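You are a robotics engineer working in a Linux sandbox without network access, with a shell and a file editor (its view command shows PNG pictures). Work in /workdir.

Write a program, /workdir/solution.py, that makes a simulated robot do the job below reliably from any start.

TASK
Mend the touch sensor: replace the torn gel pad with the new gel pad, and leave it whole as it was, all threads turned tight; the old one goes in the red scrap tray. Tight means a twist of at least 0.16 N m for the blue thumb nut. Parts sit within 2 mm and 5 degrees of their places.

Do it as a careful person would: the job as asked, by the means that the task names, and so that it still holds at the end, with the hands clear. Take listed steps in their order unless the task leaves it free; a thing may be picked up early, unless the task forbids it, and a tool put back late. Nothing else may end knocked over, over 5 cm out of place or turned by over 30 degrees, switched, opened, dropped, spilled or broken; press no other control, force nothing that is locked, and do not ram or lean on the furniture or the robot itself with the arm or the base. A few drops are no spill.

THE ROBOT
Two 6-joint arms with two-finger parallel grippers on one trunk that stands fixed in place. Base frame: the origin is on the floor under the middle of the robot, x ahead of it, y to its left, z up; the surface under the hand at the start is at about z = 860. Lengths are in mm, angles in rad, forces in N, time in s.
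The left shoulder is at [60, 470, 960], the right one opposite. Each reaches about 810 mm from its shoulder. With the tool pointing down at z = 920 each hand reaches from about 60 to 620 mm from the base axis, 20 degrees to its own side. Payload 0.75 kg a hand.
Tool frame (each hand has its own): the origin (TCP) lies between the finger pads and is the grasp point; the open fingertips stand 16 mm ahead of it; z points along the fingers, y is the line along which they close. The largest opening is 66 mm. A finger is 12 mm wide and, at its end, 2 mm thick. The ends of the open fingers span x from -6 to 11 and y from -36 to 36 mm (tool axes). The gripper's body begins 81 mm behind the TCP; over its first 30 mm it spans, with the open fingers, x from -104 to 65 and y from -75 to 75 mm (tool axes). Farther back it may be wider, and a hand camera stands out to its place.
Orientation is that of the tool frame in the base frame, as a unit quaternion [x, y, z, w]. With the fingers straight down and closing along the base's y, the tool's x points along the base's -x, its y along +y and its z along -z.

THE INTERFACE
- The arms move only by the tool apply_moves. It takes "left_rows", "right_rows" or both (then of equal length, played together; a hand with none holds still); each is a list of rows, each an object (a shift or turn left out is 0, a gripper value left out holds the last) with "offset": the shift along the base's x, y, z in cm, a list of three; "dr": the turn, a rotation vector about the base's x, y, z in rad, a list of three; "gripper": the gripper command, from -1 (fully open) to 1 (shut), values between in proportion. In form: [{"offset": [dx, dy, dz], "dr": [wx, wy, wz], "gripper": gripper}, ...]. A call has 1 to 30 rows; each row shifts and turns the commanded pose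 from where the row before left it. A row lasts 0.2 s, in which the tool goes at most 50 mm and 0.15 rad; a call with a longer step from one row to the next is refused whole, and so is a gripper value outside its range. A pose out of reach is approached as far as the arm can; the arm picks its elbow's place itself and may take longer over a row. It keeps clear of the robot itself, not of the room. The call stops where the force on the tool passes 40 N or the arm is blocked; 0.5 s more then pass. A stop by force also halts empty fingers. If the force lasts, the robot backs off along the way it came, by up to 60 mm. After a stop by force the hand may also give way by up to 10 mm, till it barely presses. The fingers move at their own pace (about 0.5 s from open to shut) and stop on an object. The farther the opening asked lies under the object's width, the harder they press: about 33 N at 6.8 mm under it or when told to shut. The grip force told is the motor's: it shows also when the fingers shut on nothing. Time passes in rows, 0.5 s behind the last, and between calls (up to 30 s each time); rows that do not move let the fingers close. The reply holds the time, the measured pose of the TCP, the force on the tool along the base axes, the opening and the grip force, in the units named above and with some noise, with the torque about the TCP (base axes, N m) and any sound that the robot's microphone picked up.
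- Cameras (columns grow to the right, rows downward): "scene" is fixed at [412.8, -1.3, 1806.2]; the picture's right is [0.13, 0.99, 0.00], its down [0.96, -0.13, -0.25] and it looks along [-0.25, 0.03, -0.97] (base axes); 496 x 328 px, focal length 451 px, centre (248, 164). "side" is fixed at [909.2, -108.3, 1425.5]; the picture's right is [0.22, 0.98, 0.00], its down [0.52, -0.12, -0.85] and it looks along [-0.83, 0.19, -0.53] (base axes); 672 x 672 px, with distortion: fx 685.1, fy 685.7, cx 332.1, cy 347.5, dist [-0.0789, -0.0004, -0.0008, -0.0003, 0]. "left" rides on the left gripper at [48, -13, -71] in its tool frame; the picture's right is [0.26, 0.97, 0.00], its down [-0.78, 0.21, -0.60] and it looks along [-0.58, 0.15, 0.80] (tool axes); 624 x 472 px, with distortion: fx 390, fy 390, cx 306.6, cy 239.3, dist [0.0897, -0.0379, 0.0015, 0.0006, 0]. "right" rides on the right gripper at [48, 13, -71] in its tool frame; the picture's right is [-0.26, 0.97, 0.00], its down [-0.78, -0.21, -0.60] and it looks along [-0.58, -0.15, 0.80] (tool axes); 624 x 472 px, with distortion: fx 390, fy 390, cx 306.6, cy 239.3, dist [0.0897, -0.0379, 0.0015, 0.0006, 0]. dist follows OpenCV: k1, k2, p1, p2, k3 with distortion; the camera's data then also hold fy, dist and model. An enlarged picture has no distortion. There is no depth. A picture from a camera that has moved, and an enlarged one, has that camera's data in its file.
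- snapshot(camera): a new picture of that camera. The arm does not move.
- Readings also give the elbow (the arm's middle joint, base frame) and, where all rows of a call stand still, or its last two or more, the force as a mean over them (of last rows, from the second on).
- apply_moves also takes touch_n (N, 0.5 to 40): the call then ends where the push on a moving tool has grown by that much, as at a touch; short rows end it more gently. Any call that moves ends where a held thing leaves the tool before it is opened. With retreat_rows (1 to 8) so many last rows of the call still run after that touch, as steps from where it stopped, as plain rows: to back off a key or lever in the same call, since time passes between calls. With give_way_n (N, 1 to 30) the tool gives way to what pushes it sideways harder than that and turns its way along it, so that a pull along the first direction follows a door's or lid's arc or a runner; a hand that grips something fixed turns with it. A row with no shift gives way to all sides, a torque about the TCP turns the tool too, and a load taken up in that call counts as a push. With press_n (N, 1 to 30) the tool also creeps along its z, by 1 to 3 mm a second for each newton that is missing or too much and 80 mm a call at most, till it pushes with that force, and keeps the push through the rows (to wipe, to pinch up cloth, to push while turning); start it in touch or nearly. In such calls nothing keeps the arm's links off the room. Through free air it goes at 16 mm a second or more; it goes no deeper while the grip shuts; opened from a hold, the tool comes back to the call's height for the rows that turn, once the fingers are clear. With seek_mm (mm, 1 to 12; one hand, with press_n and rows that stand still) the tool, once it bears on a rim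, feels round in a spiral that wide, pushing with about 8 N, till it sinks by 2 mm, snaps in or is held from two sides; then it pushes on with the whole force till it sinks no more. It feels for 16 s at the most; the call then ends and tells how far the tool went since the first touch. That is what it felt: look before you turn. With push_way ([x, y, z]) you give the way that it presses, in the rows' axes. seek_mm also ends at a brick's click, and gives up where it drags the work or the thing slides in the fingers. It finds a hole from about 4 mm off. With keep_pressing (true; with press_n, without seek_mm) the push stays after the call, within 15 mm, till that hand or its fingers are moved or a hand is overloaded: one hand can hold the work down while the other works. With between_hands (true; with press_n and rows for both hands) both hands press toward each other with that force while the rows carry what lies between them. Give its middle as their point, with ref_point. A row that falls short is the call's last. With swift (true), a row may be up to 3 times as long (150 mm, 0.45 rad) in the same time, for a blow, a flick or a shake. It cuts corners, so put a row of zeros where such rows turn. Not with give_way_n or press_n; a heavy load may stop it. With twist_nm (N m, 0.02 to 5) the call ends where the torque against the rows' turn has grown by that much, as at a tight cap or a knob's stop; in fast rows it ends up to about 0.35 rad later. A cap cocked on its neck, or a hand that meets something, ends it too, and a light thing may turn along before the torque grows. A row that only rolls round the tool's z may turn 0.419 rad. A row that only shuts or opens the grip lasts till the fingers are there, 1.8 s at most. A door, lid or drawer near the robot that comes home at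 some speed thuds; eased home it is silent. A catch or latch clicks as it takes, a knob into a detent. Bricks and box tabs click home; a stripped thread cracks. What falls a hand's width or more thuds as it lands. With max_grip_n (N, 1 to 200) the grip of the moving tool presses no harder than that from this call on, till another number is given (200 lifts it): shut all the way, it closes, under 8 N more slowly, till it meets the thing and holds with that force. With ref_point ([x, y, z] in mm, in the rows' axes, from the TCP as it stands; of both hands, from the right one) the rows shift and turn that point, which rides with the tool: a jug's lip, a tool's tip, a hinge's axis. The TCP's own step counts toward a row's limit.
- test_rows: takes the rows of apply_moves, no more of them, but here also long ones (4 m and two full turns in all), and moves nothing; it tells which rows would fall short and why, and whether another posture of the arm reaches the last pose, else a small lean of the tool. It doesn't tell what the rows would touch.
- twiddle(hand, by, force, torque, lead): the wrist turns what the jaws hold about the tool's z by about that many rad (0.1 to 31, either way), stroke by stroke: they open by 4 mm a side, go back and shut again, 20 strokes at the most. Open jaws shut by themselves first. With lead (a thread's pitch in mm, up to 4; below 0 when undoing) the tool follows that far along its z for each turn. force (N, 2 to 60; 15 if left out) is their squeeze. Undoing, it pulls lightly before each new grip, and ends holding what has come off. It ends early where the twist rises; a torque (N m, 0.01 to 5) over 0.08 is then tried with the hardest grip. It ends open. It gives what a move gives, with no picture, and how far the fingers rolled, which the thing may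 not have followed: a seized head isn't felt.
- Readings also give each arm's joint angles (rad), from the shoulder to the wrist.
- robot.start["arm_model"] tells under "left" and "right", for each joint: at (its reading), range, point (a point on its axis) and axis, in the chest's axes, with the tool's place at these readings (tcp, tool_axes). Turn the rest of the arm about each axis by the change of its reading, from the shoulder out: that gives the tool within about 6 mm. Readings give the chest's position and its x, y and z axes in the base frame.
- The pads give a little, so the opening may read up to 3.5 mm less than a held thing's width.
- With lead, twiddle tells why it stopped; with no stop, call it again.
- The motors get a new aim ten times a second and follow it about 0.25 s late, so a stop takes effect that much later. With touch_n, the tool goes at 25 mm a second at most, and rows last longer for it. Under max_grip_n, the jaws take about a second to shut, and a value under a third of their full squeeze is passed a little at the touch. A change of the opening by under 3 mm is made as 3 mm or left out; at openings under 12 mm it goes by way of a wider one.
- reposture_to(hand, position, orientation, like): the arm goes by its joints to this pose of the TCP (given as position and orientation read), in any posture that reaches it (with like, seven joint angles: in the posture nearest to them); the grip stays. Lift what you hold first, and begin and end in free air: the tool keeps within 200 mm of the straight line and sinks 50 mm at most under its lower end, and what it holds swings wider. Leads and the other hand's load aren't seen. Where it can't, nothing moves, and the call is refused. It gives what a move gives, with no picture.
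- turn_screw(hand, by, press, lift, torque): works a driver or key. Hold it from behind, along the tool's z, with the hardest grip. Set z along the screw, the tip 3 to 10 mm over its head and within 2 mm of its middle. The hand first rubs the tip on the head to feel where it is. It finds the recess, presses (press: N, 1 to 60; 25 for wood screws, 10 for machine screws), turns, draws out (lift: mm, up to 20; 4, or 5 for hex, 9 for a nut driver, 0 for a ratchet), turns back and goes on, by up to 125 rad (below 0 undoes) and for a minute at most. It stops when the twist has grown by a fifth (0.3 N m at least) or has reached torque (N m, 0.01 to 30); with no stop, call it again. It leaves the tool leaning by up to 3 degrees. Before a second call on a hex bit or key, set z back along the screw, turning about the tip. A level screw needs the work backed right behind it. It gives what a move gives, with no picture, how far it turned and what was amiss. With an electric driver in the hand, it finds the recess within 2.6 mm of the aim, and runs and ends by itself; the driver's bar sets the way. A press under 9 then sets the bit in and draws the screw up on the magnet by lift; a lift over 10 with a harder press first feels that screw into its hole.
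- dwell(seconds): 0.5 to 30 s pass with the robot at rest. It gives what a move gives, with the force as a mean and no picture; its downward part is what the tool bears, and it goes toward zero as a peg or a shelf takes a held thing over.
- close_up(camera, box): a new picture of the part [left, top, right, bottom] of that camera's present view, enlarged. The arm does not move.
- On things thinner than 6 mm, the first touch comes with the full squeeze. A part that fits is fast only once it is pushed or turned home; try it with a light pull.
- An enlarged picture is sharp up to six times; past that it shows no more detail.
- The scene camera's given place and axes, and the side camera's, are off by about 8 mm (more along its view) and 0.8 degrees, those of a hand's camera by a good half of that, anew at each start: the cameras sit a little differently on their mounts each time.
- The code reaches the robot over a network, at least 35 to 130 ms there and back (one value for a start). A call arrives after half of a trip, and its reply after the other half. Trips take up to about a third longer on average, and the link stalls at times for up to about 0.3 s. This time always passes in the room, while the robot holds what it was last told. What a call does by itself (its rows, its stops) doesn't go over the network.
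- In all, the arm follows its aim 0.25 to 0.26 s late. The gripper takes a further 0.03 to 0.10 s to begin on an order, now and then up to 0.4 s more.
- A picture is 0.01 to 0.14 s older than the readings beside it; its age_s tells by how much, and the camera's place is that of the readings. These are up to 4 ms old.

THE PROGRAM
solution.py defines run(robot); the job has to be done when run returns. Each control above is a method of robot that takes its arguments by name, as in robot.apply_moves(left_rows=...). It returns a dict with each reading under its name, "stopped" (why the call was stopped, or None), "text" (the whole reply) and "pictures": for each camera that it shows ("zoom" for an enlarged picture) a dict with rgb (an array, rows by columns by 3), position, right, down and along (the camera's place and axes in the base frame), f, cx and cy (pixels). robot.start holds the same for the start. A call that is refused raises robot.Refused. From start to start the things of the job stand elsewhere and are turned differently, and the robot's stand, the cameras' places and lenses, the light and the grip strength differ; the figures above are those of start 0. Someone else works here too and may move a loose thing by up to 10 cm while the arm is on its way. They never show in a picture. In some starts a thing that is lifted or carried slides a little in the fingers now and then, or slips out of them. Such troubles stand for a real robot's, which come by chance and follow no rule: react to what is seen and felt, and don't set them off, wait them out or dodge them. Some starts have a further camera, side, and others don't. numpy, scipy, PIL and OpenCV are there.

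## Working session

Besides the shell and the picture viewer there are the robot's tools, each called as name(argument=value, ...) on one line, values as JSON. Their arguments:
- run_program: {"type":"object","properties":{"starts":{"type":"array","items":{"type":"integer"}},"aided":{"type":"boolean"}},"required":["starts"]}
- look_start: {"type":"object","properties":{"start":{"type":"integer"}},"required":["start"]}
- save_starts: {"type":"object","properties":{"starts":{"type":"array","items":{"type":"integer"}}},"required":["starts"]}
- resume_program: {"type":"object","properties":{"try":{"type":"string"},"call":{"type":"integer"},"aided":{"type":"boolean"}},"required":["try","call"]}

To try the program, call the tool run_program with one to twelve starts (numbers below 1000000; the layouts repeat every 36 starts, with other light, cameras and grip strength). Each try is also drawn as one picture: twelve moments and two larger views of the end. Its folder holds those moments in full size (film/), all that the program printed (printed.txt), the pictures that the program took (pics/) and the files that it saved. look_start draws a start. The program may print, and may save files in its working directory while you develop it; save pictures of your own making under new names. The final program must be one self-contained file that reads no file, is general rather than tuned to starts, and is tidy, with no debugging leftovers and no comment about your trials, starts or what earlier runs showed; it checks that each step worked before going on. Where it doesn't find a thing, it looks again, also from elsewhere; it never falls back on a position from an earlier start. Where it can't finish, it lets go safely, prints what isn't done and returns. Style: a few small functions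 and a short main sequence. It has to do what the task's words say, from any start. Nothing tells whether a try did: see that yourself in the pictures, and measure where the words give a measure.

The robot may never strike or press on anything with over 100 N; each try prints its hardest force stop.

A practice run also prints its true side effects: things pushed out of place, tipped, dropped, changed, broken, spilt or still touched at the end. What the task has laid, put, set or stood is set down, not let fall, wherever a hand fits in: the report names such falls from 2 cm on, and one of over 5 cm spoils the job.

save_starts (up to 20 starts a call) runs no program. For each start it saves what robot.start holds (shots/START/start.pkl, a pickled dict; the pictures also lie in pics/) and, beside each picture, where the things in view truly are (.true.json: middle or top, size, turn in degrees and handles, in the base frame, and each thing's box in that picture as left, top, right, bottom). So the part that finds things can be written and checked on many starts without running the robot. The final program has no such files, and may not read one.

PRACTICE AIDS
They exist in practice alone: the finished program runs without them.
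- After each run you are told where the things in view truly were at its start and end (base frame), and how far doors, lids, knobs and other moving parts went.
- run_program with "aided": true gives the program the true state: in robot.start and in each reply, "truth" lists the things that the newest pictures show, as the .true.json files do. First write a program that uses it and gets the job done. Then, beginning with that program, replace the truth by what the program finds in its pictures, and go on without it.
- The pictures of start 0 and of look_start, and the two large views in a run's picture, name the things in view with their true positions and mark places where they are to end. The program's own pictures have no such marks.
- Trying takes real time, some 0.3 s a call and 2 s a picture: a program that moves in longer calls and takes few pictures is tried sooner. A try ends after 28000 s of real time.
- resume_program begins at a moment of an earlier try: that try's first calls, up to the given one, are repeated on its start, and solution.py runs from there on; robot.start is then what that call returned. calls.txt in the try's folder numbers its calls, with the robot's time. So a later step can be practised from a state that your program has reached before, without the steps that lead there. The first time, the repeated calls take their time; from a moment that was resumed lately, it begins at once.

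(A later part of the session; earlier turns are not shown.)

```bash
cd /workdir && cat src/c_hand.py src/d_bench.py
```

```text
# ---------------------------------------------------------------- the hands

class Hand:
    """One arm. Its poses are the readings, with the skew that its camera finds taken out of the orientation."""
    SPAN, WRIST, CLEAR = 578.0, 200.0, TABLE + TIP + 125

    def __init__(self, robot, side):
        self.robot, self.side, self.reply = robot, side, robot.start
        model = robot.start["arm_model"][side]
        self.shoulder = np.add(model["point"][1], robot.start["chest position"])
        self.roll_sense = -np.sign(np.dot(model["axis"][6], model["tool_axes"][2]))
        self.skew, self.aim = np.eye(3), DOWN
        self.told_mount, self.mount = inv(self.pose) @ camera_place(robot.start["pictures"][side]), None
        self.held, self.grip = None, None

    def reading(self, name):
        return np.array(self.reply[f"{self.side}_{name}"], float)

    def outward(self, position):
        """The turn about the upright that points the base's x from the shoulder to a position."""
        return turn([0, 0, np.arctan2(position[1] - self.shoulder[1], position[0] - self.shoulder[0])])

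    def skew_at(self, position):
        return self.outward(position) @ self.skew @ self.outward(position).T

    @property
    def read_pose(self):
        return pose(self.reading("position"), Rotation.from_quat(self.reading("orientation")).as_matrix())

    @property
    def pose(self):
        T = self.read_pose
        return pose(T[:3, 3], self.skew_at(T[:3, 3]) @ T[:3, :3])

    @property
    def opening(self):
        return float(self.reading("gripper_width"))

    @property
    def wound(self):
        return self.roll_sense * self.reading("joint angles")[6]

    def wind(self, T):
        """The wrist's roll at a tool pose."""
        return yaw_of(pose(rotation=self.outward(T[:3, 3]).T @ T[:3, :3] @ DOWN))

    def distance(self, T):
        return norm(T[:2, 3] - self.shoulder[:2])

    def leaning(self, T, pivot=None):
        """T, leant outward about a pivot as far as it takes to reach it with ease."""
        pivot = (T if pivot is None else pivot)[:3, 3]
        leans = Rotation.from_rotvec(np.outer(np.arange(0, -0.8, -0.02), self.outward(pivot)[:, 1]))
        wrists = pivot + leans.apply(apply(T, [0, 0, -self.WRIST]) - pivot)
        lean = leans[np.argmin(norm(wrists - self.shoulder, axis=1).clip(min=self.SPAN))].as_matrix()
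        return pose(pivot + lean @ (T[:3, 3] - pivot), lean @ T[:3, :3])

    def play(self, rows, **options):
        """Run the rows, and tell whether the touch, twist or seat that the options wait for ended them."""
        for i in range(0, len(rows), 30):
            self.reply = self.robot.apply_moves(**{self.side + "_rows": rows[i:i + 30]}, **options)
            why = self.reply["stopped"] or ""
            for row in rows[i:i + 30]:
                self.aim = turn(row.get("dr", [0, 0, 0])) @ self.aim
            if "now the measured" in why:
                self.aim = self.read_pose[:3, :3]
            if "asked" in why or "seek_mm" in options:
                return True
            if why:
                raise Mishap(f"the {self.side} hand {why}")
        return False

    def shift(self, step, pace=35.0, swing=0.13, rest=0, **options):
        step = np.r_[step, 0, 0, 0][:6]
        count = int(max(norm(step[:3]) / pace, norm(step[3:]) / swing)) + 1
        unit = np.repeat([0.1, 0.001], 3)
        parts = np.diff(np.round(np.linspace(0, step, count + 1) / unit) * unit, axis=0)
        rows = [{"offset": list(part[:3] / 10), "dr": list(part[3:])} for part in parts]
        return self.play(rows + [{"offset": [0, 0, 0]}] * rest, **options)

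    def move(self, goal, pace=35.0):
        goal = pose(goal[:3, 3], self.skew_at(goal[:3, 3]).T @ goal[:3, :3])
        self.shift(step_to(goal, pose(self.reading("position"), self.aim)), pace, rest=1)

    def upright(self, position, wind):
        return pose(position, self.outward(position) @ turn([0, 0, wind]) @ DOWN)

    def roll(self, goal, swing=0.41, step=(0, 0, 0), **options):
        """Turn the wrist to this roll, which grows anticlockwise as seen from above."""
        return self.shift(np.r_[step, (self.wound - goal) * self.aim[:, 2]], swing=swing, **options)

    def back_off(self, height):
        """Lift the tool to this height at least; the joints' friction swallows part of each lift."""
        for _ in range(3):
            if self.pose[2, 3] < height:
                self.shift([0, 0, height + 12 - self.pose[2, 3]], 10)

    def rise(self):
        if self.pose[2, 3] < self.CLEAR - 12:
            self.move(self.leaning(raised(self.pose, self.CLEAR + 6 - self.pose[2, 3])), 20)

    def travel(self, goal):
        """Go to a pose, above everything on the table unless it is close by."""
        if apart(goal, self.pose) > 25 or abs(self.wind(goal) - self.wound) > 0.4:
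            self.rise()
            if abs(self.wind(goal) - self.wound) > 0.6:
                self.roll(self.wind(goal))
            if goal[2, 3] < self.CLEAR - 12:
                self.move(self.leaning(raised(goal, self.CLEAR - goal[2, 3])))
        self.move(self.leaning(goal), 25)

    def aside(self):
        goal = pose(self.shoulder + [200, 0, 170], DOWN)
        if apart(goal, self.pose) > 25:
            self.travel(goal)

    def glide(self, goal, within=1.0):
        """Come down on a position, mending on the way the sideways miss that the joints' friction leaves."""
        spare = self.pose[2, 3] - goal[2, 3] + 30
        for _ in range(12):
            miss = goal[:3, 3] - self.pose[:3, 3]
            if miss[2] > -1.5 and (norm(miss[:2]) < within or miss[2] > 2):
                break
            sag = 2 * max(0, -miss @ self.outward(goal[:3, 3])[:, 0])  # an inward step makes the arm sink
            drop = np.clip(-miss[2] - sag, 0, max(4, -miss[2] / 2))
            spare -= drop
            if spare < 0:
                raise Mishap(f"something is in the way of the {self.side} hand")
            self.shift(np.r_[0.7 * miss[:2], -drop], 8)

    def touch_down(self, goal):
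        """Lower the tool till it touches, and tell how far above the goal it stays."""
        gap = self.pose[2, 3] - goal[2, 3]
        for _ in range(4):
            self.shift([0, 0, -gap - 18], 3, touch_n=5)
            before, gap = gap, self.pose[2, 3] - goal[2, 3]
            if gap < 2 or gap > before - 0.5:
                break
        return gap

    def jaws(self, opening, **options):
        self.play([{"gripper": 1 - min(opening, 66) / 33}], **options)

    def shut_on(self, thing, force=200):
        self.jaws(0, max_grip_n=force)
        if not self.feels(thing):
            raise Mishap(f"the fingers missed the {thing.name}")

    def feels(self, thing):
        return any(-4.5 < self.opening - width < 2.5 for _, width in thing.grips)

    def view(self):
        """A picture from the hand's camera, whose place on the hand is found once from the fingers' outline."""
        picture = self.robot.snapshot(camera=self.side)["pictures"][self.side]
        if self.mount is None:
            shifts = grid(*[np.arange(-9, 9.1, 1.2)] * 2, np.arange(-18, 18.1, 2)) @ self.told_mount[:3, :3].T
            view = View(picture, self.told_mount)
            T, _ = view.locate(fingers(self.opening), [pose()], shifts, np.repeat([8, 0.006], 3), (8, 5, 3, 2))
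            self.mount = inv(T) @ self.told_mount
        tool = camera_place(picture) @ inv(self.told_mount)
        view = View(picture, pose(tool[:3, 3], self.skew_at(tool[:3, 3]) @ tool[:3, :3]) @ self.mount)
        view.tool = view.place @ inv(self.mount)
        view.cover(fingers(self.opening), view.tool)
        return view

    def straighten(self, view, T):
        """A thing that stands level was seen at T: learn the skew from its tilt, and give its level pose."""
        here, fix = view.tool[:3, 3], turn(np.cross(T[:3, 2], [0, 0, 1]))
        self.skew = self.outward(here).T @ fix @ self.outward(here) @ self.skew
        swing = pose(here - fix @ here, fix)
        view.place = swing @ view.place
        return level((swing @ T)[:3, 3], yaw_of(T))


# ---------------------------------------------------------------- the things on the table

class Thing:
    """`face` is the colours, size and height of the face that it is known by; the fingertips go `hold` above its foot."""

    def __init__(self, name, shape, face, hold=0.0, widths=(), seat=None, fitted=False):
        self.name, self.shape, self.face, self.hold, self.seat, self.fitted = name, shape, face, hold, seat, fitted
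        self.grips = [(np.pi * (k / len(widths) + half), width) for k, width in enumerate(widths) for half in (0, 1)]
        self.place, self.lost, self.turns, self.misses = None, False, 0.0, 0

    @property
    def rest(self):
        """Where it lies on the sensor; a nut stands higher by the turns that it is undone."""
        return np.add(self.seat, [0, 0, PITCH * np.clip(self.turns, 0, THREAD)])


class Bench:
    """What is known of the things and of the free room between them."""
    CELL, CELLS = 4.0, (160, 400)
    # How far round its last place a thing is sought, in what steps, how much its pose may give, and the edges' spans.
    WIDE = 27, 3, [15, 15, 15, 0.06, 0.06, 0.08], (12, 8, 5, 3, 2)
    NEAR = 12, 1.5, [4, 4, 4, 0.012, 0.012, 0.06], (5, 3, 2)
    FINE = 1.5, 1.5, [1, 1, 0.15, 0.001, 0.001, 0.003], (4, 3, 2)

    def __init__(self, robot):
        self.robot, self.hands = robot, [Hand(robot, "left"), Hand(robot, "right")]
        self.sensor = Thing("sensor", BODY, ([GREY], (123, 83), 18), 28, [44])
        self.tray = Thing("tray", TRAY, ([RED], (110, 85), 20))
        self.bezel = Thing("bezel", BEZEL, ([GREEN], (110, 44), 7), 2.5, [44], (0, 0, 66), True)
        self.nuts = [Thing("nut", NUT, ([BLUE], (23, 23), 11), 5, [22] * 6, (x, 0, 74), True) for x in STUDS]
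        self.old = Thing("torn pad", PAD, ([GREY], (38, 32), 16), 10.5, [30, 36], (0, 0, 50), True)
        self.new = Thing("new pad", PAD, ([PALE_BLUE, GREY], (38, 32), 16), 10.5, [30, 36], (0, 0, 50))
        self.things = [self.sensor, self.tray, self.bezel, *self.nuts, self.old, self.new]
        self.hand, self.room, self.home, self.blocked = None, None, None, []
        self.corner, self.scene_error, self.pulled = np.array([100.0, -800.0]), np.zeros(3), np.zeros(3)

    def standing(self):
        return [thing for thing in self.things if not thing.fitted and all(hand.held is not thing for hand in self.hands)]

    def shape(self, thing):
        fitted = [part for part in self.things if part.fitted and thing is self.sensor]
        return thing.shape + [prism.moved(*part.rest) for part in fitted for prism in part.shape]

    def hand_for(self, thing, favourite):
        """The hand that holds a thing, else the favourite if it gets there, else the nearer one."""
        return min(self.hands, key=lambda hand: (hand.held is not thing, hand is not favourite
                                                 or hand.distance(thing.place) > FAR, hand.distance(thing.place)))

    def put(self, thing, T):
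        """Note a thing's place; the sensor and its parts move as one, and each of two like ends keeps its name."""
        if tilt_of(T) < 0.1:
            T = level(T[:3, 3], yaw_of(T))
        if thing.place is not None and T[:3, 0] @ thing.place[:3, 0] < 0:
            T = T @ level(yaw=np.pi)
        if thing.lost and thing in self.nuts:
            *aside, height = (inv(self.sensor.place) @ T)[:3, 3] - thing.seat
            thing.fitted = norm(aside) < 6 and abs(height - 3) < 8 and tilt_of(T) < 0.2
            thing.turns = np.clip(thing.turns, height / PITCH - 1, height / PITCH + 1)
        thing.place, thing.lost = T, False
        for part in self.things:
            if part.fitted and self.sensor.place is not None:
                part.place = self.sensor.place @ level(part.rest)

    def spot(self, view, thing, slack=0.55):
        """Patches of the thing's colour where no like thing is known to be."""
        colours, size, z = (*self.bezel.face[:2], 73) if thing is self.sensor and self.bezel.fitted else thing.face
        likes = [other for other in self.things
                 if other.shape is thing.shape and other is not thing and other.place is not None and not other.lost]
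        for other in likes:
            view.cover(other.shape, other.place, 5)
        patches = view.patches(colours, size, TABLE + z, slack)
        return [T for T in patches if all(apart(T, other.place) > 18 for other in likes)
                and (thing.place is None or apart(T, thing.place) < 400)][:3]

    def scene(self):
        for hand in self.hands:
            hand.aside()
        picture = self.robot.snapshot(camera="scene")["pictures"]["scene"]
        return View(picture, shifted(camera_place(picture), self.scene_error))

    def outlooks(self):
        """Views of the whole table: from above with the arms out of the way, and then from the hands."""
        yield self.scene()
        for hand in self.hands:
            for angle in np.sign(hand.shoulder[1]) * np.array([-1.1, -0.6, 0]):
                hand.travel(level(hand.shoulder, angle) @ pose((260, 0, 150), DOWN))
                yield hand.view()

    def survey(self):
        """Find the things, and map the clear wood round them."""
        for count, view in enumerate(self.outlooks()):
            for thing in self.standing():
                for T in self.spot(view, thing)[:1] if thing.place is None else []:
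                    self.put(thing, raised(T, TABLE - T[2, 3]))
            if count == 0:
                self.map_room(view)
            missing = [thing.name for thing in self.standing() if thing.place is None]
            if not missing:
                return
        raise Mishap(f"the {missing[0]} is not to be seen")

    def map_room(self, view):
        for thing in self.standing():
            if thing.place is not None:
                view.free &= 1 - cv2.dilate(view.region(corners(self.shape(thing), thing.place)), np.ones((13, 13)))
        x, y = (self.corner[k] + self.CELL * np.arange(self.CELLS[k]) for k in (0, 1))
        pixels = view.project(grid(x, y, [TABLE])).reshape(len(y), len(x), 2)
        top = view.read(cv2.medianBlur(balanced(view.rgb), 5), pixels, cv2.BORDER_CONSTANT)
        rough = cv2.morphologyEx(np.log(top[..., 1] + np.float32(15)), cv2.MORPH_GRADIENT, np.ones((2, 2))) > 0.12
        taken = (rough | (coloured(top, WOOD) == 0)) * view.read(view.free, pixels)
        clear = cv2.blur(taken.astype(np.float32), (7, 7)) < 0.3
        self.room = cv2.distanceTransform(clear.astype(np.uint8), cv2.DIST_L2, 5).T * self.CELL

    def realign(self, step):
        """The hand has found the sensor this far from where the scene camera did: move the rest alike."""
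        self.scene_error, self.corner = self.scene_error + step, self.corner + step[:2]
        for thing in self.standing()[1:]:
            thing.place = shifted(thing.place, step)

    def crowding(self, points, spared=None, margin=22.0):
        """How near these points come to other things: nothing from the margin on, and 10 for each touch."""
        cells = ((points[:, :2] - self.corner) / self.CELL).astype(int).clip(0, np.subtract(self.CELLS, 1))
        gaps = [np.maximum(self.room[tuple(cells.T)], points[:, 2] - TABLE - 45).min()]
        for thing in self.standing():
            local = apply(inv(thing.place), points)
            if thing is not spared and norm(local, axis=1).min() < 100 + margin:
                gaps += [prism.clearance(local) for prism in self.shape(thing) if prism.solid]
        return 10 * np.sum((1 - np.minimum(gaps, margin) / margin) ** 3)

    def choose(self, options, cost_of, points_of, spared=None):
        """The option whose own cost and crowding add up to the least."""
        costs, least, best = [cost_of(option) for option in options], np.inf, None
        for i in np.argsort(costs):
            if costs[i] < least and (total := costs[i] + self.crowding(points_of(options[i]), spared)) < least:
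                least, best = total, options[i]
        if best is None:
            raise Mishap("there is no room")
        return best

    def see_held(self, hand):
        """A new picture from the hand, in which what it holds is measured and then left out."""
        view = hand.view()
        if hand.held:
            slides = grid(np.arange(-9, 9.1, 1.5), [-1.5, 0, 1.5], np.arange(-6, 6.1, 3)) @ view.tool[:3, :3].T
            starts = [view.tool @ pose(hand.grip[:3, 3], turn([0, pitch, 0]) @ hand.grip[:3, :3]) for pitch in (0, -0.2, 0.2)]
            if hand.held in self.nuts:  # from afar, a nut looks much the same either way up
                starts.append(starts[0] @ pose((0, 0, 13), DOWN))
            T, match = view.locate(hand.held.shape, starts, slides, np.repeat([5, 0.03], 3), keep=6)
            if match < MATCH:
                raise Mishap(f"the {hand.held.name} is not seen in the fingers")
            hand.grip = inv(view.tool) @ T
            view.cover(hand.held.shape, T)
        return view

    def measure(self, view, thing, scope):
        reach, pitch, doubt, spans = scope
        if thing is self.tray and any(hand.held for hand in self.hands):  # too little of it shows to tell a tilt
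            doubt = np.multiply(doubt, [1, 1, 1, 0.05, 0.05, 1])
        starts = [shifted(thing.place, [0, 0, 0, 0, 0, yaw * doubt[5]]) for yaw in (0, -1, 1)]
        return view.locate(self.shape(thing), starts, spread(reach, pitch), doubt, spans)

    def seek(self, view, thing):
        """Fits wherever the thing's colour shows: level on the table, and then, for a part, any way up."""
        for patch in self.spot(view, thing):
            starts = [raised(patch, TABLE - patch[2, 3]) @ level(yaw=np.pi * k / 20) for k in range(20)]
            yield view.locate(self.shape(thing), starts, spread(12, 3), *self.WIDE[2:])
        for patch in self.spot(view, thing, 1.1) if thing.seat and thing.lost else []:
            yield view.tumbled(thing.shape, patch)

    def sight(self, hand, thing, scope=NEAR):
        """Measure a thing's place in a new picture from the hand."""
        view = self.see_held(hand)
        T, match = self.measure(view, thing, scope)
        if scope is self.WIDE and (match < SURE or thing.lost):
            T, match = max([(T, match), *self.seek(view, thing)], key=lambda fit: fit[1] - 0.1 * (tilt_of(fit[0]) > 0.1))
        if match < (SURE if thing.lost else MATCH):
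            thing.lost = thing.lost or scope is self.WIDE
            raise Mishap(f"the {thing.name} is not where it was")
        self.put(thing, T if thing.seat else hand.straighten(view, T))
        return view

    def check_seat(self, part):
        """Give a part up for lost if its outline fits clearly better away from its seat."""
        view = self.sight(self.hand, self.sensor)
        _, seated = view.fit(part.shape, part.place, [0.3, 0.3, 0.15, 0.003, 0.003, 0.01], (3, 2))
        T, free = view.locate(part.shape, [part.place], grid([-1, 1], [-1, 1], np.arange(0, 16, 1.5)), np.repeat([3, 0.05], 3))
        if free < MATCH or (free > seated + 0.15 and norm(step_to(T, part.place)[:3]) > (4 if part in self.nuts else 2)):
            part.place, part.lost = T, True
            raise Mishap(f"the {part.name} does not sit in its place")

    def look_over(self, hand, thing, side=0):
        """Look down on a thing from above everything, from its handier side or the other, and follow it if it moved."""
        for other in self.hands:
            if other is not hand:
                other.aside()
        if hand.mount is None and thing.seat:  # only a large thing shows a hand's skew
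            self.look_over(hand, min(self.sensor, self.tray, key=lambda large: hand.distance(large.place)))
        stand_off = pose((25, -35 * np.sign(hand.told_mount[1, 3]) if hand.held else 0, 0))
        for _ in range(3):
            foot = level((*thing.place[:2, 3], TABLE), yaw_of(thing.place))
            looks = [tool_at(foot, 135, yaw) @ stand_off for yaw in (np.pi / 2, -np.pi / 2)]
            look = sorted(looks, key=lambda T: abs(hand.wind(T)))[side]
            hand.travel(hand.leaning(hand.upright(look[:3, 3], np.clip(hand.wind(look), -ROLL, ROLL)), foot))
            view = self.sight(hand, thing, self.WIDE)
            if apart(foot, thing.place) < 35:
                break
        return view

    def hiding_places(self, thing):
        last = thing.place
        yield last
        yield from self.spot(self.scene(), thing, 1.1)
        for x, y in disc(260)[::4]:
            yield shifted(last, [x, y, 0])

    def hunt(self, thing):
        """Look for a lost thing where it last was, where its colour shows from above, and then round about."""
        last = thing.place
        for place in self.hiding_places(thing):
            for side in (0, 1):
                thing.place = place
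                with suppress(Mishap):
                    if place[0, 3] > 170:
                        return self.look_over(self.hand_for(thing, self.hand), thing, side)
                thing.place, thing.lost = last, True
        raise Mishap(f"the {thing.name} is not to be found")
```

```bash
cd /workdir && cat src/e_job.py
```

```text
# ---------------------------------------------------------------- picking and placing

def grasp(hand, thing, yaw, pitch):
    """The tool's pose on a thing, turned about the thing's upright and pitched about the line between the fingers."""
    height = (thing.shape[0].bottom + thing.shape[0].top) / 2 if pitch else thing.hold
    pivot = thing.place @ level((0, 0, height), yaw)
    T = hand.leaning(pivot @ pose(rotation=turn([0, pitch, 0])) @ tool_at(pose(), -3 if pitch else 0), pivot)
    lowest = apply(T, [[-2, 0, TIP], [9, 0, TIP]])[:, 2].min()
    return raised(T, max(0, corners(thing.shape, thing.place)[:, 2].min() + 2 - lowest))


def choose_grasp(bench, hand, thing):
    """Yaw, pitch and width of a clear grasp that is as square as can be; after misses, the choice is varied."""
    def cost(option):
        yaw, pitch, width = option
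        T, whim = grasp(hand, thing, yaw, pitch), np.sin(99 * (yaw + pitch + 1) * thing.misses) * min(thing.misses, 5)
        lean = np.pi - tilt_of(T)
        askew = lean if thing is bench.old and not thing.fitted else abs(pitch) + (pitch != 0)
        awkward = abs(hand.wind(T)) / 3 + 100 * (lean > LEAN + 0.05 or abs(hand.wind(T)) > ROLL)
        return 3 * askew + awkward + (width - thing.grips[0][1]) / 6 + whim

    def points(option):
        return apply(grasp(hand, thing, *option[:2]), hand_hull(option[2] + 13))

    pitches = np.arange(-24, 24) * np.pi / 24 if thing.seat and not thing.fitted else [0]
    options = [(yaw, pitch, width) for yaw, width in thing.grips for pitch in pitches]
    return bench.choose(options, cost, points, bench.sensor if thing.fitted else thing)


def reach_round(bench, hand, thing):
    """Bring the open fingers down on both sides of a thing."""
    whole = bench.sensor if thing.fitted else thing
    hand.jaws(66)
    bench.look_over(hand, whole)
    yaw, pitch, width = choose_grasp(bench, hand, thing)
    hand.jaws(width + (22 if thing is bench.sensor else 13))

    def hover():
        T = grasp(hand, thing, yaw, pitch)
        return raised(T, corners(bench.shape(thing), thing.place)[:, 2].max() + 14 + TIP - T[2, 3])

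    thing.misses += 1
    for _ in range(2):
        hand.travel(hover())
        bench.sight(hand, whole)
        if apart(hand.pose, hover()) < 6:
            break
    hand.glide(grasp(hand, thing, yaw, pitch))
    hand.shift([0, 0, 2])
    hand.shut_on(thing)
    thing.misses = 0


def take(bench, hand, thing):
    if hand.held is not thing:
        reach_round(bench, hand, thing)
        hand.held, hand.grip, thing.fitted = thing, inv(hand.pose) @ thing.place, False
        hand.shift([0, 0, 35], 5)
        if not hand.feels(thing):
            raise Mishap(f"the {thing.name} slipped")


def open_up(hand):
    """Open the fingers a little, back them off, and open them wide."""
    hand.jaws(hand.opening + 13, max_grip_n=200)
    hand.shift(-35 * hand.pose[:3, 2], 8)
    hand.jaws(66)


def let_go(hand):
    thing, hand.held = hand.held, None
    thing.place = hand.pose @ hand.grip
    open_up(hand)


def carrying(hand, position, wind):
    """The tool's pose that sets the held thing down at a position: upright if the tool can lean so far, else on a face."""
    T = hand.upright(position, wind)
    axis, tilt = np.cross((T @ hand.grip)[:3, 2], [0, 0, 1]), tilt_of(T @ hand.grip)
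    swing = np.clip(tilt - np.pi / 2 * np.ceil((tilt - LEAN - 0.3) / (np.pi / 2)), -LEAN, LEAN)
    T = shifted(T, np.r_[0, 0, 0, swing * axis / (norm(axis) + 1e-9)])
    T = hand.leaning(shifted(T, position - (T @ hand.grip)[:3, 3]), pose(position))
    return raised(T, position[2] - corners(hand.held.shape, T @ hand.grip)[:, 2].min())


def load(hand, T):
    """Points on the hand and on what it holds, with the tool at T."""
    return np.vstack([apply(T, hand_hull(hand.opening + 13)), corners(hand.held.shape, T @ hand.grip)])


def set_down(bench, hand, T):
    thing = hand.held
    hand.travel(raised(T, 18))
    hand.glide(raised(T, 14), 3)
    if hand.touch_down(T) > 12:
        bench.blocked.append(T @ hand.grip)
        raise Mishap(f"something is in the way of the {thing.name}")
    let_go(hand)
    thing.lost = tilt_of(thing.place) > 0.3
    bench.sight(hand, thing, bench.WIDE)


def park(bench, hand, taker):
    """Set the held thing down on clear table, where the taker reaches it with ease."""
    def cost(option):
        T, wind = pose(option[0]), option[1]
        stretch = max(taker.distance(T), 430) + 5 * max(taker.distance(T), 550) + 3 * max(hand.distance(T), 580)
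        return stretch / 100 + apart(T, bench.sensor.place) / 300 + abs(wind) / 5

    def points(option):
        """The room for setting it down, and as much on the far side for taking it up again."""
        near = load(hand, carrying(hand, *option))
        return np.vstack([near, (near - option[0]) * [-1, -1, 1] + option[0]])

    spots = [spot for spot in grid(np.arange(220, 600, 15), np.arange(-690, 691, 15), [TABLE - 2])
             if 250 < hand.distance(pose(spot)) < FAR + 30 and taker.distance(pose(spot)) < FAR
             and bench.crowding(spot[None], margin=42) < 0.01 and all(apart(pose(spot), T) > 45 for T in bench.blocked)]
    option = bench.choose([(spot, wind) for spot in spots for wind in (0, -0.8, 0.8, -1.6, 1.6)], cost, points)
    set_down(bench, hand, carrying(hand, *option))


def held_squarely(hand):
    (pitch, cant, _), slide = hand.grip[:3, 2], hand.grip[:3, 3] - [0, 0, hand.held.hold + TIP]
    return (hand.grip[2, 2] < 0 and abs(pitch) < 0.09 and abs(cant) < (0.16 if hand.held.shape is PAD else 0.09)
            and norm(slide[:2]) < (3.5 if hand.held.shape is NUT else 6) and abs(slide[2]) < 4.5)


def fetch(bench, hand, part, squarely=True):
    """Get a part into this hand; it is set down and taken anew as often as its place or the way it lies asks."""
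    for _ in range(6):
        giver = bench.hand_for(part, hand)
        take(bench, giver, part)
        if giver is hand and (not squarely or held_squarely(hand)):
            return
        park(bench, giver, hand)
    raise Mishap(f"the {part.name} is not to be had squarely")


def stow(bench, part):
    """See that a part stands upright on the table."""
    for _ in range(6):
        hand = bench.hand_for(part, bench.hand)
        if hand.held is not part and tilt_of(part.place) < 0.1 and part.place[2, 3] < TABLE + 10:
            return
        take(bench, hand, part)
        park(bench, hand, bench.hand)
    raise Mishap(f"the {part.name} does not stand on the table")


def offer(bench, part, entry):
    """Bring a part over the rim that it has to pass, `entry` above its rest; gives the tool's pose at that rest."""
    hand = bench.hand
    fetch(bench, hand, part)
    bench.look_over(hand, bench.sensor)
    if not held_squarely(hand):
        raise Mishap(f"the {part.name} has slid in the fingers")

    def seated(yaw):
        return bench.sensor.place @ level(part.rest, yaw) @ inv(hand.grip)

    if part in bench.nuts:
        yaws = yaw_of(pose(rotation=DOWN) @ hand.grip) + np.array([-np.pi / 2, np.pi / 2])
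        yaw = max(yaws, key=lambda yaw: (hand.wind(seated(yaw)) + 3.6) % (2 * np.pi))
    else:
        yaw = min((0, np.pi), key=lambda yaw: abs(hand.wind(seated(yaw))) + yaw / 2)
    peek = -32 * np.sign(hand.told_mount[1, 3]) * (part is bench.bezel)  # right under the bezel, little is to be seen
    hand.travel(raised(seated(yaw), entry + 28) @ pose((0, peek, 0)))
    for scope, gap in ((bench.NEAR, 13), (bench.FINE, 2.5)):
        bench.sight(hand, bench.sensor, scope)
        hand.shift(step_to(seated(yaw), hand.pose) * [0, 0, 0, 0, 0, 1])
        goal = shifted(hand.pose, apply(bench.sensor.place, part.rest) - (hand.pose @ hand.grip)[:3, 3])
        hand.glide(raised(goal, entry + gap), 0.6)
    return goal


def fit(bench, part, entry):
    """Put a pad or the bezel in its place on the sensor, feeling for the way in where it lands on a rim."""
    hand = bench.hand
    if part.fitted:
        bench.look_over(hand, bench.sensor)
    else:
        goal = offer(bench, part, entry)
        before, gap = np.inf, hand.touch_down(goal)
        while 3 < gap < before - 2:
            hand.shift([0, 0, 0], press_n=8, seek_mm=3)
            before, gap = gap, hand.touch_down(goal)
        if gap > 4:
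            raise Mishap(f"the {part.name} does not go in")
        let_go(hand)
        part.fitted = True
    bench.check_seat(part)


# ---------------------------------------------------------------- the nuts

def grip_nut(bench, nut, roll):
    """Take a new grip on a fitted nut, with the wrist at this roll; the aim leans against the sensor's creep."""
    hand, hover = bench.hand, nut.place[2, 3] + TIP + 24
    hand.jaws(35)
    hand.back_off(hover)
    hand.roll(roll)
    hand.move(hand.upright(np.r_[nut.place[:2, 3], min(hand.pose[2, 3], hover + 15)], roll))
    bench.sight(hand, bench.sensor)
    creep = (nut.place[:3, 3] - apply(bench.home, nut.rest)) * [1, 1, 0]
    hand.glide(shifted(tool_at(nut.place, nut.hold), -(creep / 4).clip(-2, 2)))
    nut.lost = True  # till the fingers find it
    hand.shut_on(nut)
    nut.lost = False


def stroke(hand, nut, roll, **options):
    """Turn the gripped nut with the wrist, and tell whether its twist ended that."""
    before = hand.wound
    try:
        return hand.roll(roll, **options)
    finally:
        nut.turns += (hand.wound - before) / (2 * np.pi)


def lift_off(bench, nut):
    """Lift an undone nut a little, and put it back if the sensor comes along."""
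    hand, start = bench.hand, bench.hand.pose
    hand.held, hand.grip, nut.fitted = nut, inv(tool_at(pose(), nut.hold)), False
    hand.back_off(start[2, 3] + 9)
    T, match = bench.measure(bench.see_held(hand), bench.sensor, bench.NEAR)
    if match < MATCH or apply(T - bench.sensor.place, nut.seat)[2] > 4:
        hand.touch_down(start)
        hand.held, nut.fitted = None, True
        raise Mishap("the nut is still on its thread")


def undo(bench, nut):
    if nut.fitted:
        pull_near(bench)
        nut.turns = min(nut.turns, THREAD)
        while nut.turns < THREAD + 0.3:
            grip_nut(bench, nut, -ROLL)
            stroke(bench.hand, nut, ROLL)
        lift_off(bench, nut)
    stow(bench, nut)


def start_nut(bench, nut):
    """Set a nut on its stud and turn it; the weakest grip then slides off it if it has caught the thread."""
    hand = bench.hand
    if nut.fitted:
        return
    nut.turns = THREAD
    hand.touch_down(offer(bench, nut, 1))
    with suppress(Mishap):
        stroke(hand, nut, -2.85, swing=0.2, step=(0, 0, -5))
    hand.shut_on(nut, 2)
    with suppress(Mishap):
        hand.back_off(hand.pose[2, 3] + 17)
    if hand.feels(nut):
        hand.shut_on(nut)
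        raise Mishap("the nut has not caught the thread")
    let_go(hand)
    nut.fitted = True
    bench.check_seat(nut)


def run_down(bench):
    """Screw the nuts down by turns, so that the bezel stays level; one that jams is started anew."""
    while (nut := max(bench.nuts, key=lambda nut: nut.turns)).turns > 0.1:
        grip_nut(bench, nut, ROLL)
        if stroke(bench.hand, nut, max(-ROLL, ROLL - 2 * np.pi * nut.turns), twist_nm=SNUG):
            if nut.turns > 2:
                undo(bench, nut)
                raise Mishap("the nut has jammed on its thread")
            nut.turns = 0


def tighten(bench, nut, twist):
    """Turn a nut on in small steps till the wrist reads this twist; the fingers may slip round it a little short of that."""
    hand = bench.hand
    for _ in range(4):
        grip_nut(bench, nut, 1.3)
        felt = [0.0]
        while felt[-1] < twist and hand.wound > -1.3 and len(felt) < 45:
            stroke(hand, nut, hand.wound - np.clip(twist - felt[-1], 0.06, 0.2), rest=2)
            if hand.opening < 18.8:  # the nut is working its way out of the fingers
                break
            felt.append(hand.reading("wrist_torque")[2])
        if max(felt) > 0.8 * twist:
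            return
    raise Mishap("the nut does not come tight")


def screw_on(bench):
    for nut in bench.nuts:
        start_nut(bench, nut)
    pull_near(bench)
    run_down(bench)
    for nut in bench.nuts:
        tighten(bench, nut, SNUG)
    for nut in bench.nuts:
        tighten(bench, nut, TIGHT)
        open_up(bench.hand)
        bench.check_seat(nut)


# ---------------------------------------------------------------- the job

def slide_sensor(bench, step):
    """Slide the sensor over the table by its housing."""
    hand = bench.hand
    reach_round(bench, hand, bench.sensor)
    start, told, gone = hand.pose, np.zeros(3), np.zeros(3)
    for _ in range(4):
        if norm(step - gone) > 8:
            hand.shift(step - gone, 8)
            told, gone = told + step - gone, (hand.pose - start)[:3, 3] * [1, 1, 0]
    hand.shift(gone - told, 8)
    hand.jaws(66)
    bench.pulled = bench.pulled + gone
    bench.put(bench.sensor, shifted(bench.sensor.place, gone))
    hand.rise()


def sweep(bench, step):
    foot = np.vstack([np.c_[box(125, 85) * k, np.full(4, 10)] for k in grid([0, 0.5, 1], [0, 0.5, 1])])
    return np.vstack([apply(shifted(bench.sensor.place, part * step), foot) for part in (0.5, 0.75, 1)])


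def far_stud(hand, T):
    return max(hand.distance(T @ level((x, 0, 0))) for x in STUDS)


def begin(bench):
    """Find the things, and choose the hand for the work."""
    bench.survey()
    guess = bench.sensor.place
    bench.hand = min(bench.hands, key=lambda hand: far_stud(hand, guess))
    bench.look_over(bench.hand, bench.sensor)
    if apart(bench.sensor.place, guess) < 30:
        bench.realign((bench.sensor.place - guess)[:3, 3] * [1, 1, 0])


def pull_near(bench):
    """Pull the sensor toward the working hand if that can't stand upright over both nuts."""
    hand, sensor = bench.hand, bench.sensor
    bench.look_over(hand, sensor)
    if far_stud(hand, sensor.place) > 538:
        steps = [step for step in spread(180, 6) if far_stud(hand, shifted(sensor.place, step)) < 515]
        slide_sensor(bench, bench.choose(steps, lambda step: norm(step) / 50, lambda step: sweep(bench, step), sensor))
        bench.look_over(hand, sensor)
    bench.home = sensor.place


def push_back(bench):
    if norm(bench.pulled) > 25:
        steps = [-part * bench.pulled for part in (0.8, 0.6, 0.4, 0.2)]
        slide_sensor(bench, bench.choose(steps, lambda step: -norm(step) / 20, lambda step: sweep(bench, step), bench.sensor))


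def scrap(bench):
    """Lay the torn pad in the tray."""
    def in_tray():
        return np.all(abs(corners(PAD, inv(tray.place) @ pad.place)).max(0) < [58, 46, 50])

    tray, pad = bench.tray, bench.old
    if pad in bench.standing() and in_tray():
        return
    hand = bench.hand_for(tray, bench.hand)
    if pad.fitted:
        take(bench, bench.hand, pad)
    fetch(bench, hand, pad, squarely=False)
    bench.look_over(hand, tray)
    floor = tray.place[:3, 3] + [0, 0, 4]
    wind = bench.choose([0, -0.8, 0.8, -1.6, 1.6], abs, lambda wind: load(hand, carrying(hand, floor, wind)), tray)
    set_down(bench, hand, carrying(hand, floor, wind))
    if not in_tray():
        raise Mishap("the torn pad is not in the tray")


def recover(bench):
    """After a mishap: note what has left the fingers, get clear, and find what is lost."""
    for hand in bench.hands:
        hand.reply = bench.robot.dwell(seconds=0.5)
        if hand.held and not hand.feels(hand.held):
            hand.held.place, hand.held.lost, hand.held = level((*hand.pose[:2, 3], TABLE)), True, None
        if not hand.held and hand.opening < 64:
            open_up(hand)
        hand.rise()
    for thing in bench.things:
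        if thing.lost:
            thing.fitted = False
            bench.hunt(thing)


def attempt(bench, step, *things):
    for count in range(10):
        try:
            if count:
                recover(bench)
            step(bench, *things)
            return True
        except (Mishap, bench.robot.Refused) as trouble:
            print("Trouble:", trouble)
    return False


def retire(bench):
    """Set down whatever is still held, and take the hands away."""
    for thing in bench.things:
        thing.lost = False
    for hand in bench.hands:
        if hand.held:
            park(bench, hand, hand)
        elif hand.opening < 64:
            open_up(hand)
        hand.aside()


def plan(bench):
    first, second = bench.nuts
    return [("find the things", begin),
            ("undo the first nut", undo, first),
            ("undo the second nut", undo, second),
            ("take the bezel off", stow, bench.bezel),
            ("put the torn pad in the tray", scrap),
            ("fit the new pad", fit, bench.new, 5.6),
            ("put the bezel on", fit, bench.bezel, 15),
            ("screw the nuts on tight", screw_on),
            ("put the sensor back", push_back)]


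def run(robot):
    bench = Bench(robot)
    steps = plan(bench)
    while steps and attempt(bench, *steps[0][1:]):
        steps.pop(0)
    attempt(bench, retire)
    print("Not done: " + "; ".join(step[0] for step in steps) if steps else "The sensor is mended.")
```

```bash
cd /workdir && cat /tmp/t5.py; ls runs | tail -30; python3 /tmp/t5.py runs/033_start152; cat dev/harness.py; cat sg.sh lg.sh sgt.sh; cat dev/x_drop.py
```

```text
import sys
exec(open('/workdir/dev/refit.py').read())
ims=[]
for r in sys.argv[1:]:
    k=pickle.load(open(f'runs/{r}/ck1.pkl','rb')); room=k['bench']['room']; 
    sc=sorted(glob.glob(f'runs/{r}/pics/*scene.png')); im=cv2.imread(sc[-1] if len(sc)<3 else sc[1])
    m=cv2.applyColorMap(np.clip(room*3,0,255).astype(np.uint8),cv2.COLORMAP_JET); m[room==0]=0
    ims.append(np.hstack([cv2.resize(im,(726,480)),cv2.resize(m[:,40:360],(960,480),interpolation=0)]))
cv2.imwrite('t.png',np.vstack(ims))
026_start91
026_start92
026_start96
026_start99
027_start73
027_start86
027_start96
027_start99
028_start117
028_start118
028_start119
028_start121
028_start123
028_start124
028_start125
028_start126
028_start130
028_start131
028_start133
028_start137
033_start124
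033_start134
033_start140
033_start141
033_start143
033_start144
033_start146
033_start147
033_start150
033_start152


# ================================================================ development harness
import pickle, sys, traceback, time
np.set_printoptions(precision=1, suppress=True, linewidth=250)
_log = open('log.txt', 'w'); _pic = [0]
def note(*a): print(*[round(float(x), 2) if isinstance(x, (float, np.floating)) else x for x in a], file=_log, flush=True)
def brief(T): return f"[{T[0,3]:.1f} {T[1,3]:.1f} {T[2,3]-860:.1f} yaw {np.degrees(yaw_of(T)):.1f} tilt {np.degrees(T[0,2]):.1f} {np.degrees(T[1,2]):.1f}]"
def callers():
    f, names = sys._getframe(2), []
    while f and len(names) < 3:
        if f.f_code.co_name not in ('play', 'shift', '<lambda>', 'call', 'call2', 'wrapped'): names.append(f.f_code.co_name)
        f = f.f_back
    return '<'.join(names)
_cpu = [time.process_time()]
class Proxy:
    def __init__(self, robot, start, count): self._r, self.start, self.Refused, self.count, self.truth = robot, start, robot.Refused, count, None
    def __getattr__(self, name):
        def call(**kw):
            cpu = time.process_time() - _cpu[0]
            if cpu > 2.5: note(f'!! cpu {cpu:.1f} before {callers()}')
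            try: return call2(**kw)
            finally: _cpu[0] = time.process_time()
        def call2(**kw):
            r = getattr(self._r, name)(**kw); self.count += 1; self.truth = r.get('truth')
            if name == 'snapshot': return r
            for h in ('left', 'right'):
                if h + '_rows' in kw or kw.get('hand') == h:
                    rows = kw.get(h + '_rows', []); g = lambda k: np.array(r[f'{h}_{k}'])
                    off = 10 * np.sum([x.get('offset', [0, 0, 0]) for x in rows], 0); dr = np.sum([x.get('dr', [0, 0, 0]) for x in rows], 0)
                    R = Rotation.from_quat(g('orientation')).as_matrix(); opts = {k: v for k, v in kw.items() if not k.endswith('_rows')}
                    more = ' | '.join(l for l in r['text'].split('\n') if l and not l.startswith(('left', 'right', 'chest', 't:')))
                    note(f"  {self.count} t{r['t']:.0f} {h[0]} {callers()} d{off} r{np.degrees(dr)} {opts or ''} -> p{g('position') - [0,0,876]} z{np.degrees(R[:2,2])} q{g('joint angles')[6]:.2f} f{g('contact_force')} tz{g('wrist_torque')[2]:.2f} w{g('gripper_width')} g{g('finger_force')}", more[:230])
            return r
        return call
_fits = []
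_locate = View.locate
def locate(self, shape, starts, shifts, doubt, *a, **kw):
    T, m = _locate(self, shape, starts, shifts, doubt, *a, **kw)
    _fits.append(dict(view=self, place=self.place, shape=shape, starts=starts, shifts=shifts, doubt=doubt, T=T, match=m, free=self.free.copy())); return T, m
View.locate = locate
def overlay(fits, name):
    im = fits[-1]['view'].rgb[:, :, ::-1].copy()
    best = {}
    for k in fits:
        key = id(k['shape'][0]), len(k['shape']), k['shifts'].shape if len(best) == 0 else 0
        if key not in best or k['match'] > best[key]['match']: best[key] = k
    for k in best.values():
        v = k['view']
        if isinstance(k['shape'][0], Finger): continue
        free, v.free, place, v.place = v.free, k['free'], v.place, k['place']; _, pix, n, seen = v.outline(k['shape'], k['T'], 1.2); v.free, v.place = free, place
        if seen.any():
            off, st = v.edge_near(pix[seen], n[seen], 2)
            for (u, w), g in zip(pix[seen], (abs(off) < 1) & (st > .054)): cv2.circle(im, (int(u + .5), int(w + .5)), 0 if g else 1, (0, 255, 255) if g else (0, 0, 255), -1)
    cv2.imwrite(name + '.jpg', im, [1, 92])
_sight = Bench.sight
def sight(self, hand, thing, *a, **kw):
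    del _fits[:]; before = thing.place
    try: return _sight(self, hand, thing, *a, **kw)
    finally:
        if _fits:
            name = f"{self.robot.count:03d}_{thing.name.replace(' ', '_')}"; overlay(_fits, name); v = _fits[-1]['view']
            pickle.dump(dict(rgb=v.rgb, place=v.place, focal=v.focal, centre=v.centre, dist=v.distortion, tool=v.tool, w=hand.opening, thing=thing.name, held=hand.held and hand.held.name,
                fitted=[t.fitted for t in self.things], truth=self.robot.truth, fits=[{k: x for k, x in f.items() if k not in ('view', 'shape')} for f in _fits if not isinstance(f['shape'][0], Finger)]), open(name + '.pkl', 'wb'))
            note(f"SIGHT {name} {callers()} m", [round(float(f['match']), 2) for f in _fits], brief(thing.place), 'moved', (thing.place - before)[:3, 3], 'skew', np.degrees(Rotation.from_matrix(hand.skew).as_rotvec()),
                 *(('grip', hand.grip[:3, 3], 'tilt', np.degrees(hand.grip[:2, 2])) if hand.held else ()))
            if self.robot.truth: note('   truth', *[f"{t['name'][:9]} {t['centre']} {t['yaw']} {t['tilt']};" for t in self.robot.truth if t['name'] in ('sensor body', 'bezel', 'blue thumb nut', 'gel pad', 'torn gel pad')])
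Bench.sight = sight
_check = Bench.check_seat
def check_seat(self, part):
    ok = False
    try: _check(self, part); ok = True
    finally:
        k = _fits[-1]
        if k['shape'] is part.shape:
            before = k['starts'][0]; seated = k['view'].fit(part.shape, before, [0.3, 0.3, 0.15, 0.003, 0.003, 0.01], (3, 2))[1]
            if not ok: overlay([k], f"{self.robot.count:03d}_seat_{part.name.replace(' ', '_')}")
            d = inv(before) @ k['T']; note(f"SIGHT {self.robot.count:03d}_seat {part.name} m", seated, k['match'], 'off', d[:3, 3], 'tilt', np.degrees(d[:2, 2]))
Bench.check_seat = check_seat
def dump(bench):
    return dict(count=bench.robot.count, things=[{k: v for k, v in t.__dict__.items() if k in ("place", "lost", "turns", "fitted", "misses")} for t in bench.things],
        hands=[dict({k: v for k, v in h.__dict__.items() if k in ('skew', 'aim', 'mount', 'grip')}, held=bench.things.index(h.held) if h.held else None) for h in bench.hands],
        bench={k: v for k, v in bench.__dict__.items() if isinstance(v, (np.ndarray, float, int)) or k == 'blocked'}, hand=bench.hands.index(bench.hand) if bench.hand else None, start=bench.robot.start)
def restore(robot, k):
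    bench = Bench(Proxy(robot, k['start'], k['count'])); bench.__dict__.update(k['bench'])
    reply = robot.start if 'left_position' in robot.start else bench.robot.dwell(seconds=.5)
    for t, d in zip(bench.things, k['things']): t.__dict__.update(d)
    for h, d in zip(bench.hands, k['hands']): h.__dict__.update(d); h.held = None if d['held'] is None else bench.things[d['held']]; h.reply = reply
    bench.hand = None if k['hand'] is None else bench.hands[k['hand']]
    return bench
def zoom(bench, p, tag, half=55):
    pic = bench.robot.start['pictures'].get('side')
    if pic:
        u, v = np.clip(View(pic, camera_place(pic)).project(np.array([p], float))[0], half, 672 - half)
        r = bench.robot.close_up(camera='side', box=[int(u - half), int(v - half), int(u + half), int(v + half)])
        cv2.imwrite(f'{bench.robot.count:03d}_side_{tag}.jpg', r['pictures']['zoom']['rgb'][:, :, ::-1], [1, 92])
_print = print
def print(*a, **kw):
    if 'file' not in kw: note('!!', *a)
    _print(*a, **kw)
def run(robot):
    first = 0
    if RESUME: first = RESUME[1]; bench = restore(robot, pickle.load(open(f'/workdir/runs/{RESUME[0]}/ck{first}.pkl', 'rb')))
    else: bench = Bench(Proxy(robot, {k: v for k, v in robot.start.items() if k != 'truth'}, 0))
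    try:
        for i, (name, *step) in enumerate(plan(bench)):
            if i < first: continue
            pickle.dump(dump(bench), open(f'ck{i}.pkl', 'wb')); note(f'=== STEP {i} {name} (call {bench.robot.count})')
            if i == STOP: return
            if not attempt(bench, *step): print('Not done:', name); break
        else: print('The sensor is mended.')
        pickle.dump(dump(bench), open('ck99.pkl', 'wb')); note(f'=== END (call {bench.robot.count})')
        EXTRA(bench)
        attempt(bench, retire)
    except Exception: print(traceback.format_exc()[-900:])
#!/bin/bash
# sg.sh RUN [FROM TO] -> compact sights, steps and troubles without the nut strokes
./lg.sh $1 | grep -v grip_nut | awk -v a=${2:-0} -v b=${3:-9999} '/^SIGHT/{n=substr($2,1,3)+0} /^===/{n=$NF+0} n>=a&&n<=b' | sed -E 's/ skew \[([^]]*)\]/ sk[\1]/; s/  +/ /g; s/\[ /[/g; s/^SIGHT //; s/ -?0\. ?\]/]/; s/look_over/look/; s/reach_round/rr/g' | cut -c1-175
#!/bin/bash
# lg.sh RUN  -> sights and steps ; lg.sh RUN A B -> all lines of calls A..B
f=$(ls -d /workdir/runs/$1*/ | head -1)log.txt
if [ -z "$2" ]; then grep -E "^(SIGHT|===|!!)" $f | sed -E 's/ tilt -?0.0 -?0.0\]/]/; s/<[a-z_]+ m/ m/' | cut -c1-200
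else awk -v a=$2 -v b=$3 '/^  [0-9]/{n=$1} /^SIGHT/{n=substr($2,1,3)+0} n>=a&&n<=b' $f | sed -E 's/ r\[0. 0. 0.\] //; s/ tilt -?0.0 -?0.0\]/]/; s/ d\[0 0 0\]//; s/<[a-z_]+ (d\[|\{|->)/ \1/; s/  +/ /g; s/stopped in row/row/; s/\((left|right) hand\): //' | cut -c1-${4:-190}; fi
#!/bin/bash
# sgt.sh RUN FROM TO NAME -> sights with the true place of NAME
awk -v a=$2 -v b=$3 -v name="$4" '/^SIGHT/{n=substr($2,1,3)+0} /^  [0-9]/{n=$1} n>=a&&n<=b{ if(/^   truth/){ i=index($0," " name " ["); if(i){s=substr($0,i+length(name)+1); print "      true" substr(s,1,index(s,";")-1)} } else if(/^(SIGHT|!! T)/) print }' runs/$1/log.txt | sed -E 's/ skew \[([^]]*)\]//; s/ moved \[[^]]*\]//; s/  +/ /g; s/\[ /[/g; s/^SIGHT //; s/look_over/look/; s/reach_round/rr/g; s/ tilt -?0.0 -?0.0\]/]/; s/<[a-z_]+ m/ m/' | awk '/^ true/{printf "%s",$0; next}{printf "\n%s",substr($0,1,150)}END{print ""}'
_play, _drop = Hand.play, dict(rng=None, held=None, left=None, count=0, done=[])
def play(self, rows, **options):
    D = _drop
    if D['rng'] is None: D['rng'] = np.random.default_rng(int(abs(self.robot.start['left_position'][0] * 10 + self.robot.start['right_position'][1] * 1000)) + SEED)
    if self.held is None:
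        if D['held'] and D['held'][0] is self: D['held'] = None
    elif D['held'] is None or D['held'][1] is not self.held:
        D['held'] = self, self.held
        p = {'nut': .45, 'bezel': .35, 'new pad': .6, 'torn pad': .4}[self.held.name] * (D['done'].count(self.held) == 0) * (D['count'] < 3)
        D['left'] = int(D['rng'].integers(1, 9)) if D['rng'].random() < p else None
    if self.held and D['left'] is not None and not options and 'offset' in rows[0]:
        D['left'] -= 1
        if D['left'] < 0:
            D['left'] = None; D['count'] += 1; D['done'].append(self.held); k = int(D['rng'].integers(0, len(rows) + 1))
            if k: _play(self, rows[:k])
            _play(self, [{'gripper': 1 - (self.opening + 6) / 33}]); _play(self, [{'gripper': 1}])
            raise Mishap(f"TEST DROP {self.held.name} at {self.pose[:3, 3] - [0, 0, 876]}")
    return _play(self, rows, **options)
Hand.play = play
SEED = 0Traceback (most recent call last):
  File "/tmp/t5.py", line 5, in <module>
    k=pickle.load(open(f'runs/{r}/ck1.pkl','rb')); room=k['bench']['room'];
                  ~~~~^^^^^^^^^^^^^^^^^^^^^^^^^^
FileNotFoundError: [Errno 2] No such file or directory: 'runs/runs/033_start152/ck1.pkl'
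```

View /workdir/t.png

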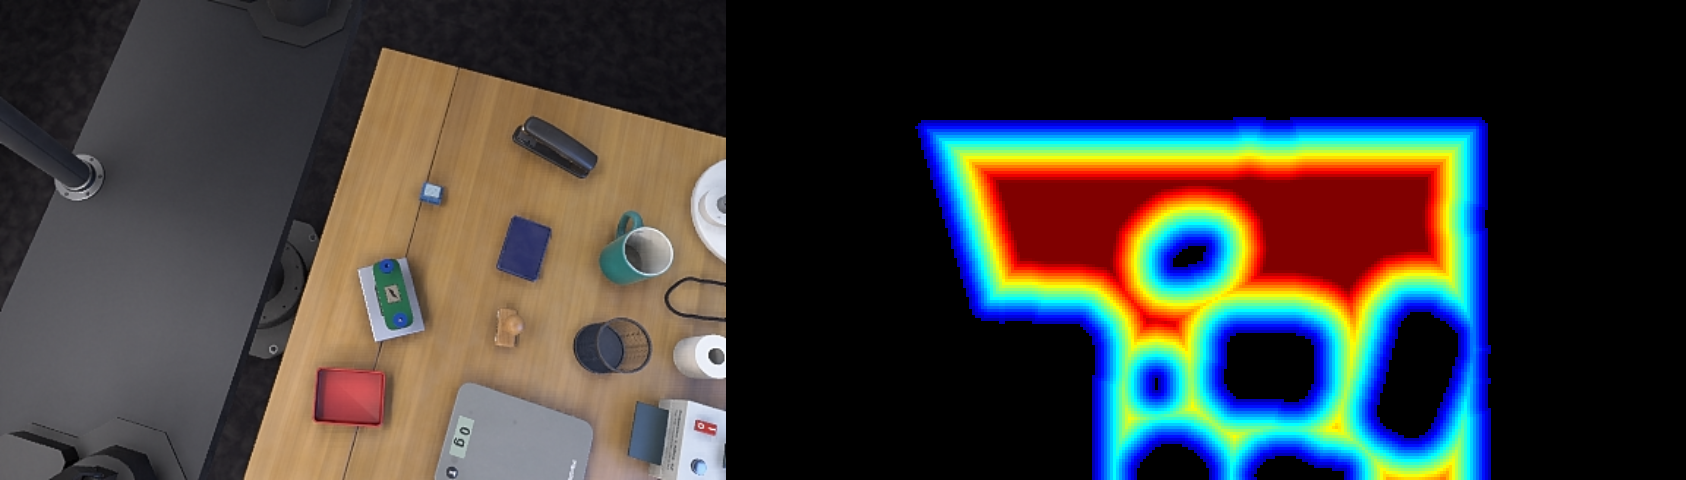

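```bash
cd /workdir && python3 /tmp/t5.py 033_start152 && cat runs/033_start152/pics/*scene.json | head -40 | tr -d '\n ' | cut -c1-600; echo; ./sg.sh 033_start152 0 200 | head -40
```

```text
{"position":[380.7,-198.2,1788.9],"right":[0.9573,0.289,0.0],"down":[0.281,-0.9308,-0.2338],"along":[-0.0676,0.2238,-0.9723],"f":381.3,"cx":248.0,"cy":164.0,"age_s":0.053}{"position":[380.7,-198.2,1788.9],"right":[0.9573,0.289,0.0],"down":[0.281,-0.9308,-0.2338],"along":[-0.0676,0.2238,-0.9723],"f":381.3,"cx":248.0,"cy":164.0,"age_s":0.09}{"position":[380.7,-198.2,1788.9],"right":[0.9573,0.289,0.0],"down":[0.281,-0.9308,-0.2338],"along":[-0.0676,0.2238,-0.9723],"f":381.3,"cx":248.0,"cy":164.0,"age_s":0.08}

=== STEP 0 find the things (call 0)
007_sensor look<begin m [0.98, 0.94] [395.9 -60.6 0.3 yaw 121.4] moved [6.3 10.1 0.3] sk[1.2 -1.3]
=== STEP 1 undo the first nut (call 7)
009_sensor look<pull_near m [0.95] [396.3 -60.8 0.3 yaw 121.4] moved [0.4 -0.1] sk[1.2 -1.3 -0. ]
012_sensor look<rr m [0.95] [396.4 -60.8 0.3 yaw 121.4] moved [0. -0.1] sk[1.2 -1.3 -0. ]
017_sensor rr<slide_sensor m [0.95] [396.4 -61.3 0.6 yaw 121.4] moved [0. -0.4 0.3] sk[1.1 -0.7]
032_sensor look<pull_near m [0.95] [378.5 -81.8 -0.1 yaw 121.1] moved [-0.5 0.5 -0.6] sk[1.2 -1.3]
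!! Trouble: TEST DROP nut at [474. -210.2 77.4]
150_nut look<hunt m [0.95, 0.96, 0.94] [474.4 -209.6 -4.2 yaw 2.3] moved [0.6 0.6 -4.2] sk[1.3 -0.6]
=== STEP 2 undo the second nut (call 150)
153_sensor look<pull_near m [0.87] [379.0 -82.5 0.9 yaw 121.2] moved [2.1 1.7 0.3] sk[1. -1.4]
```

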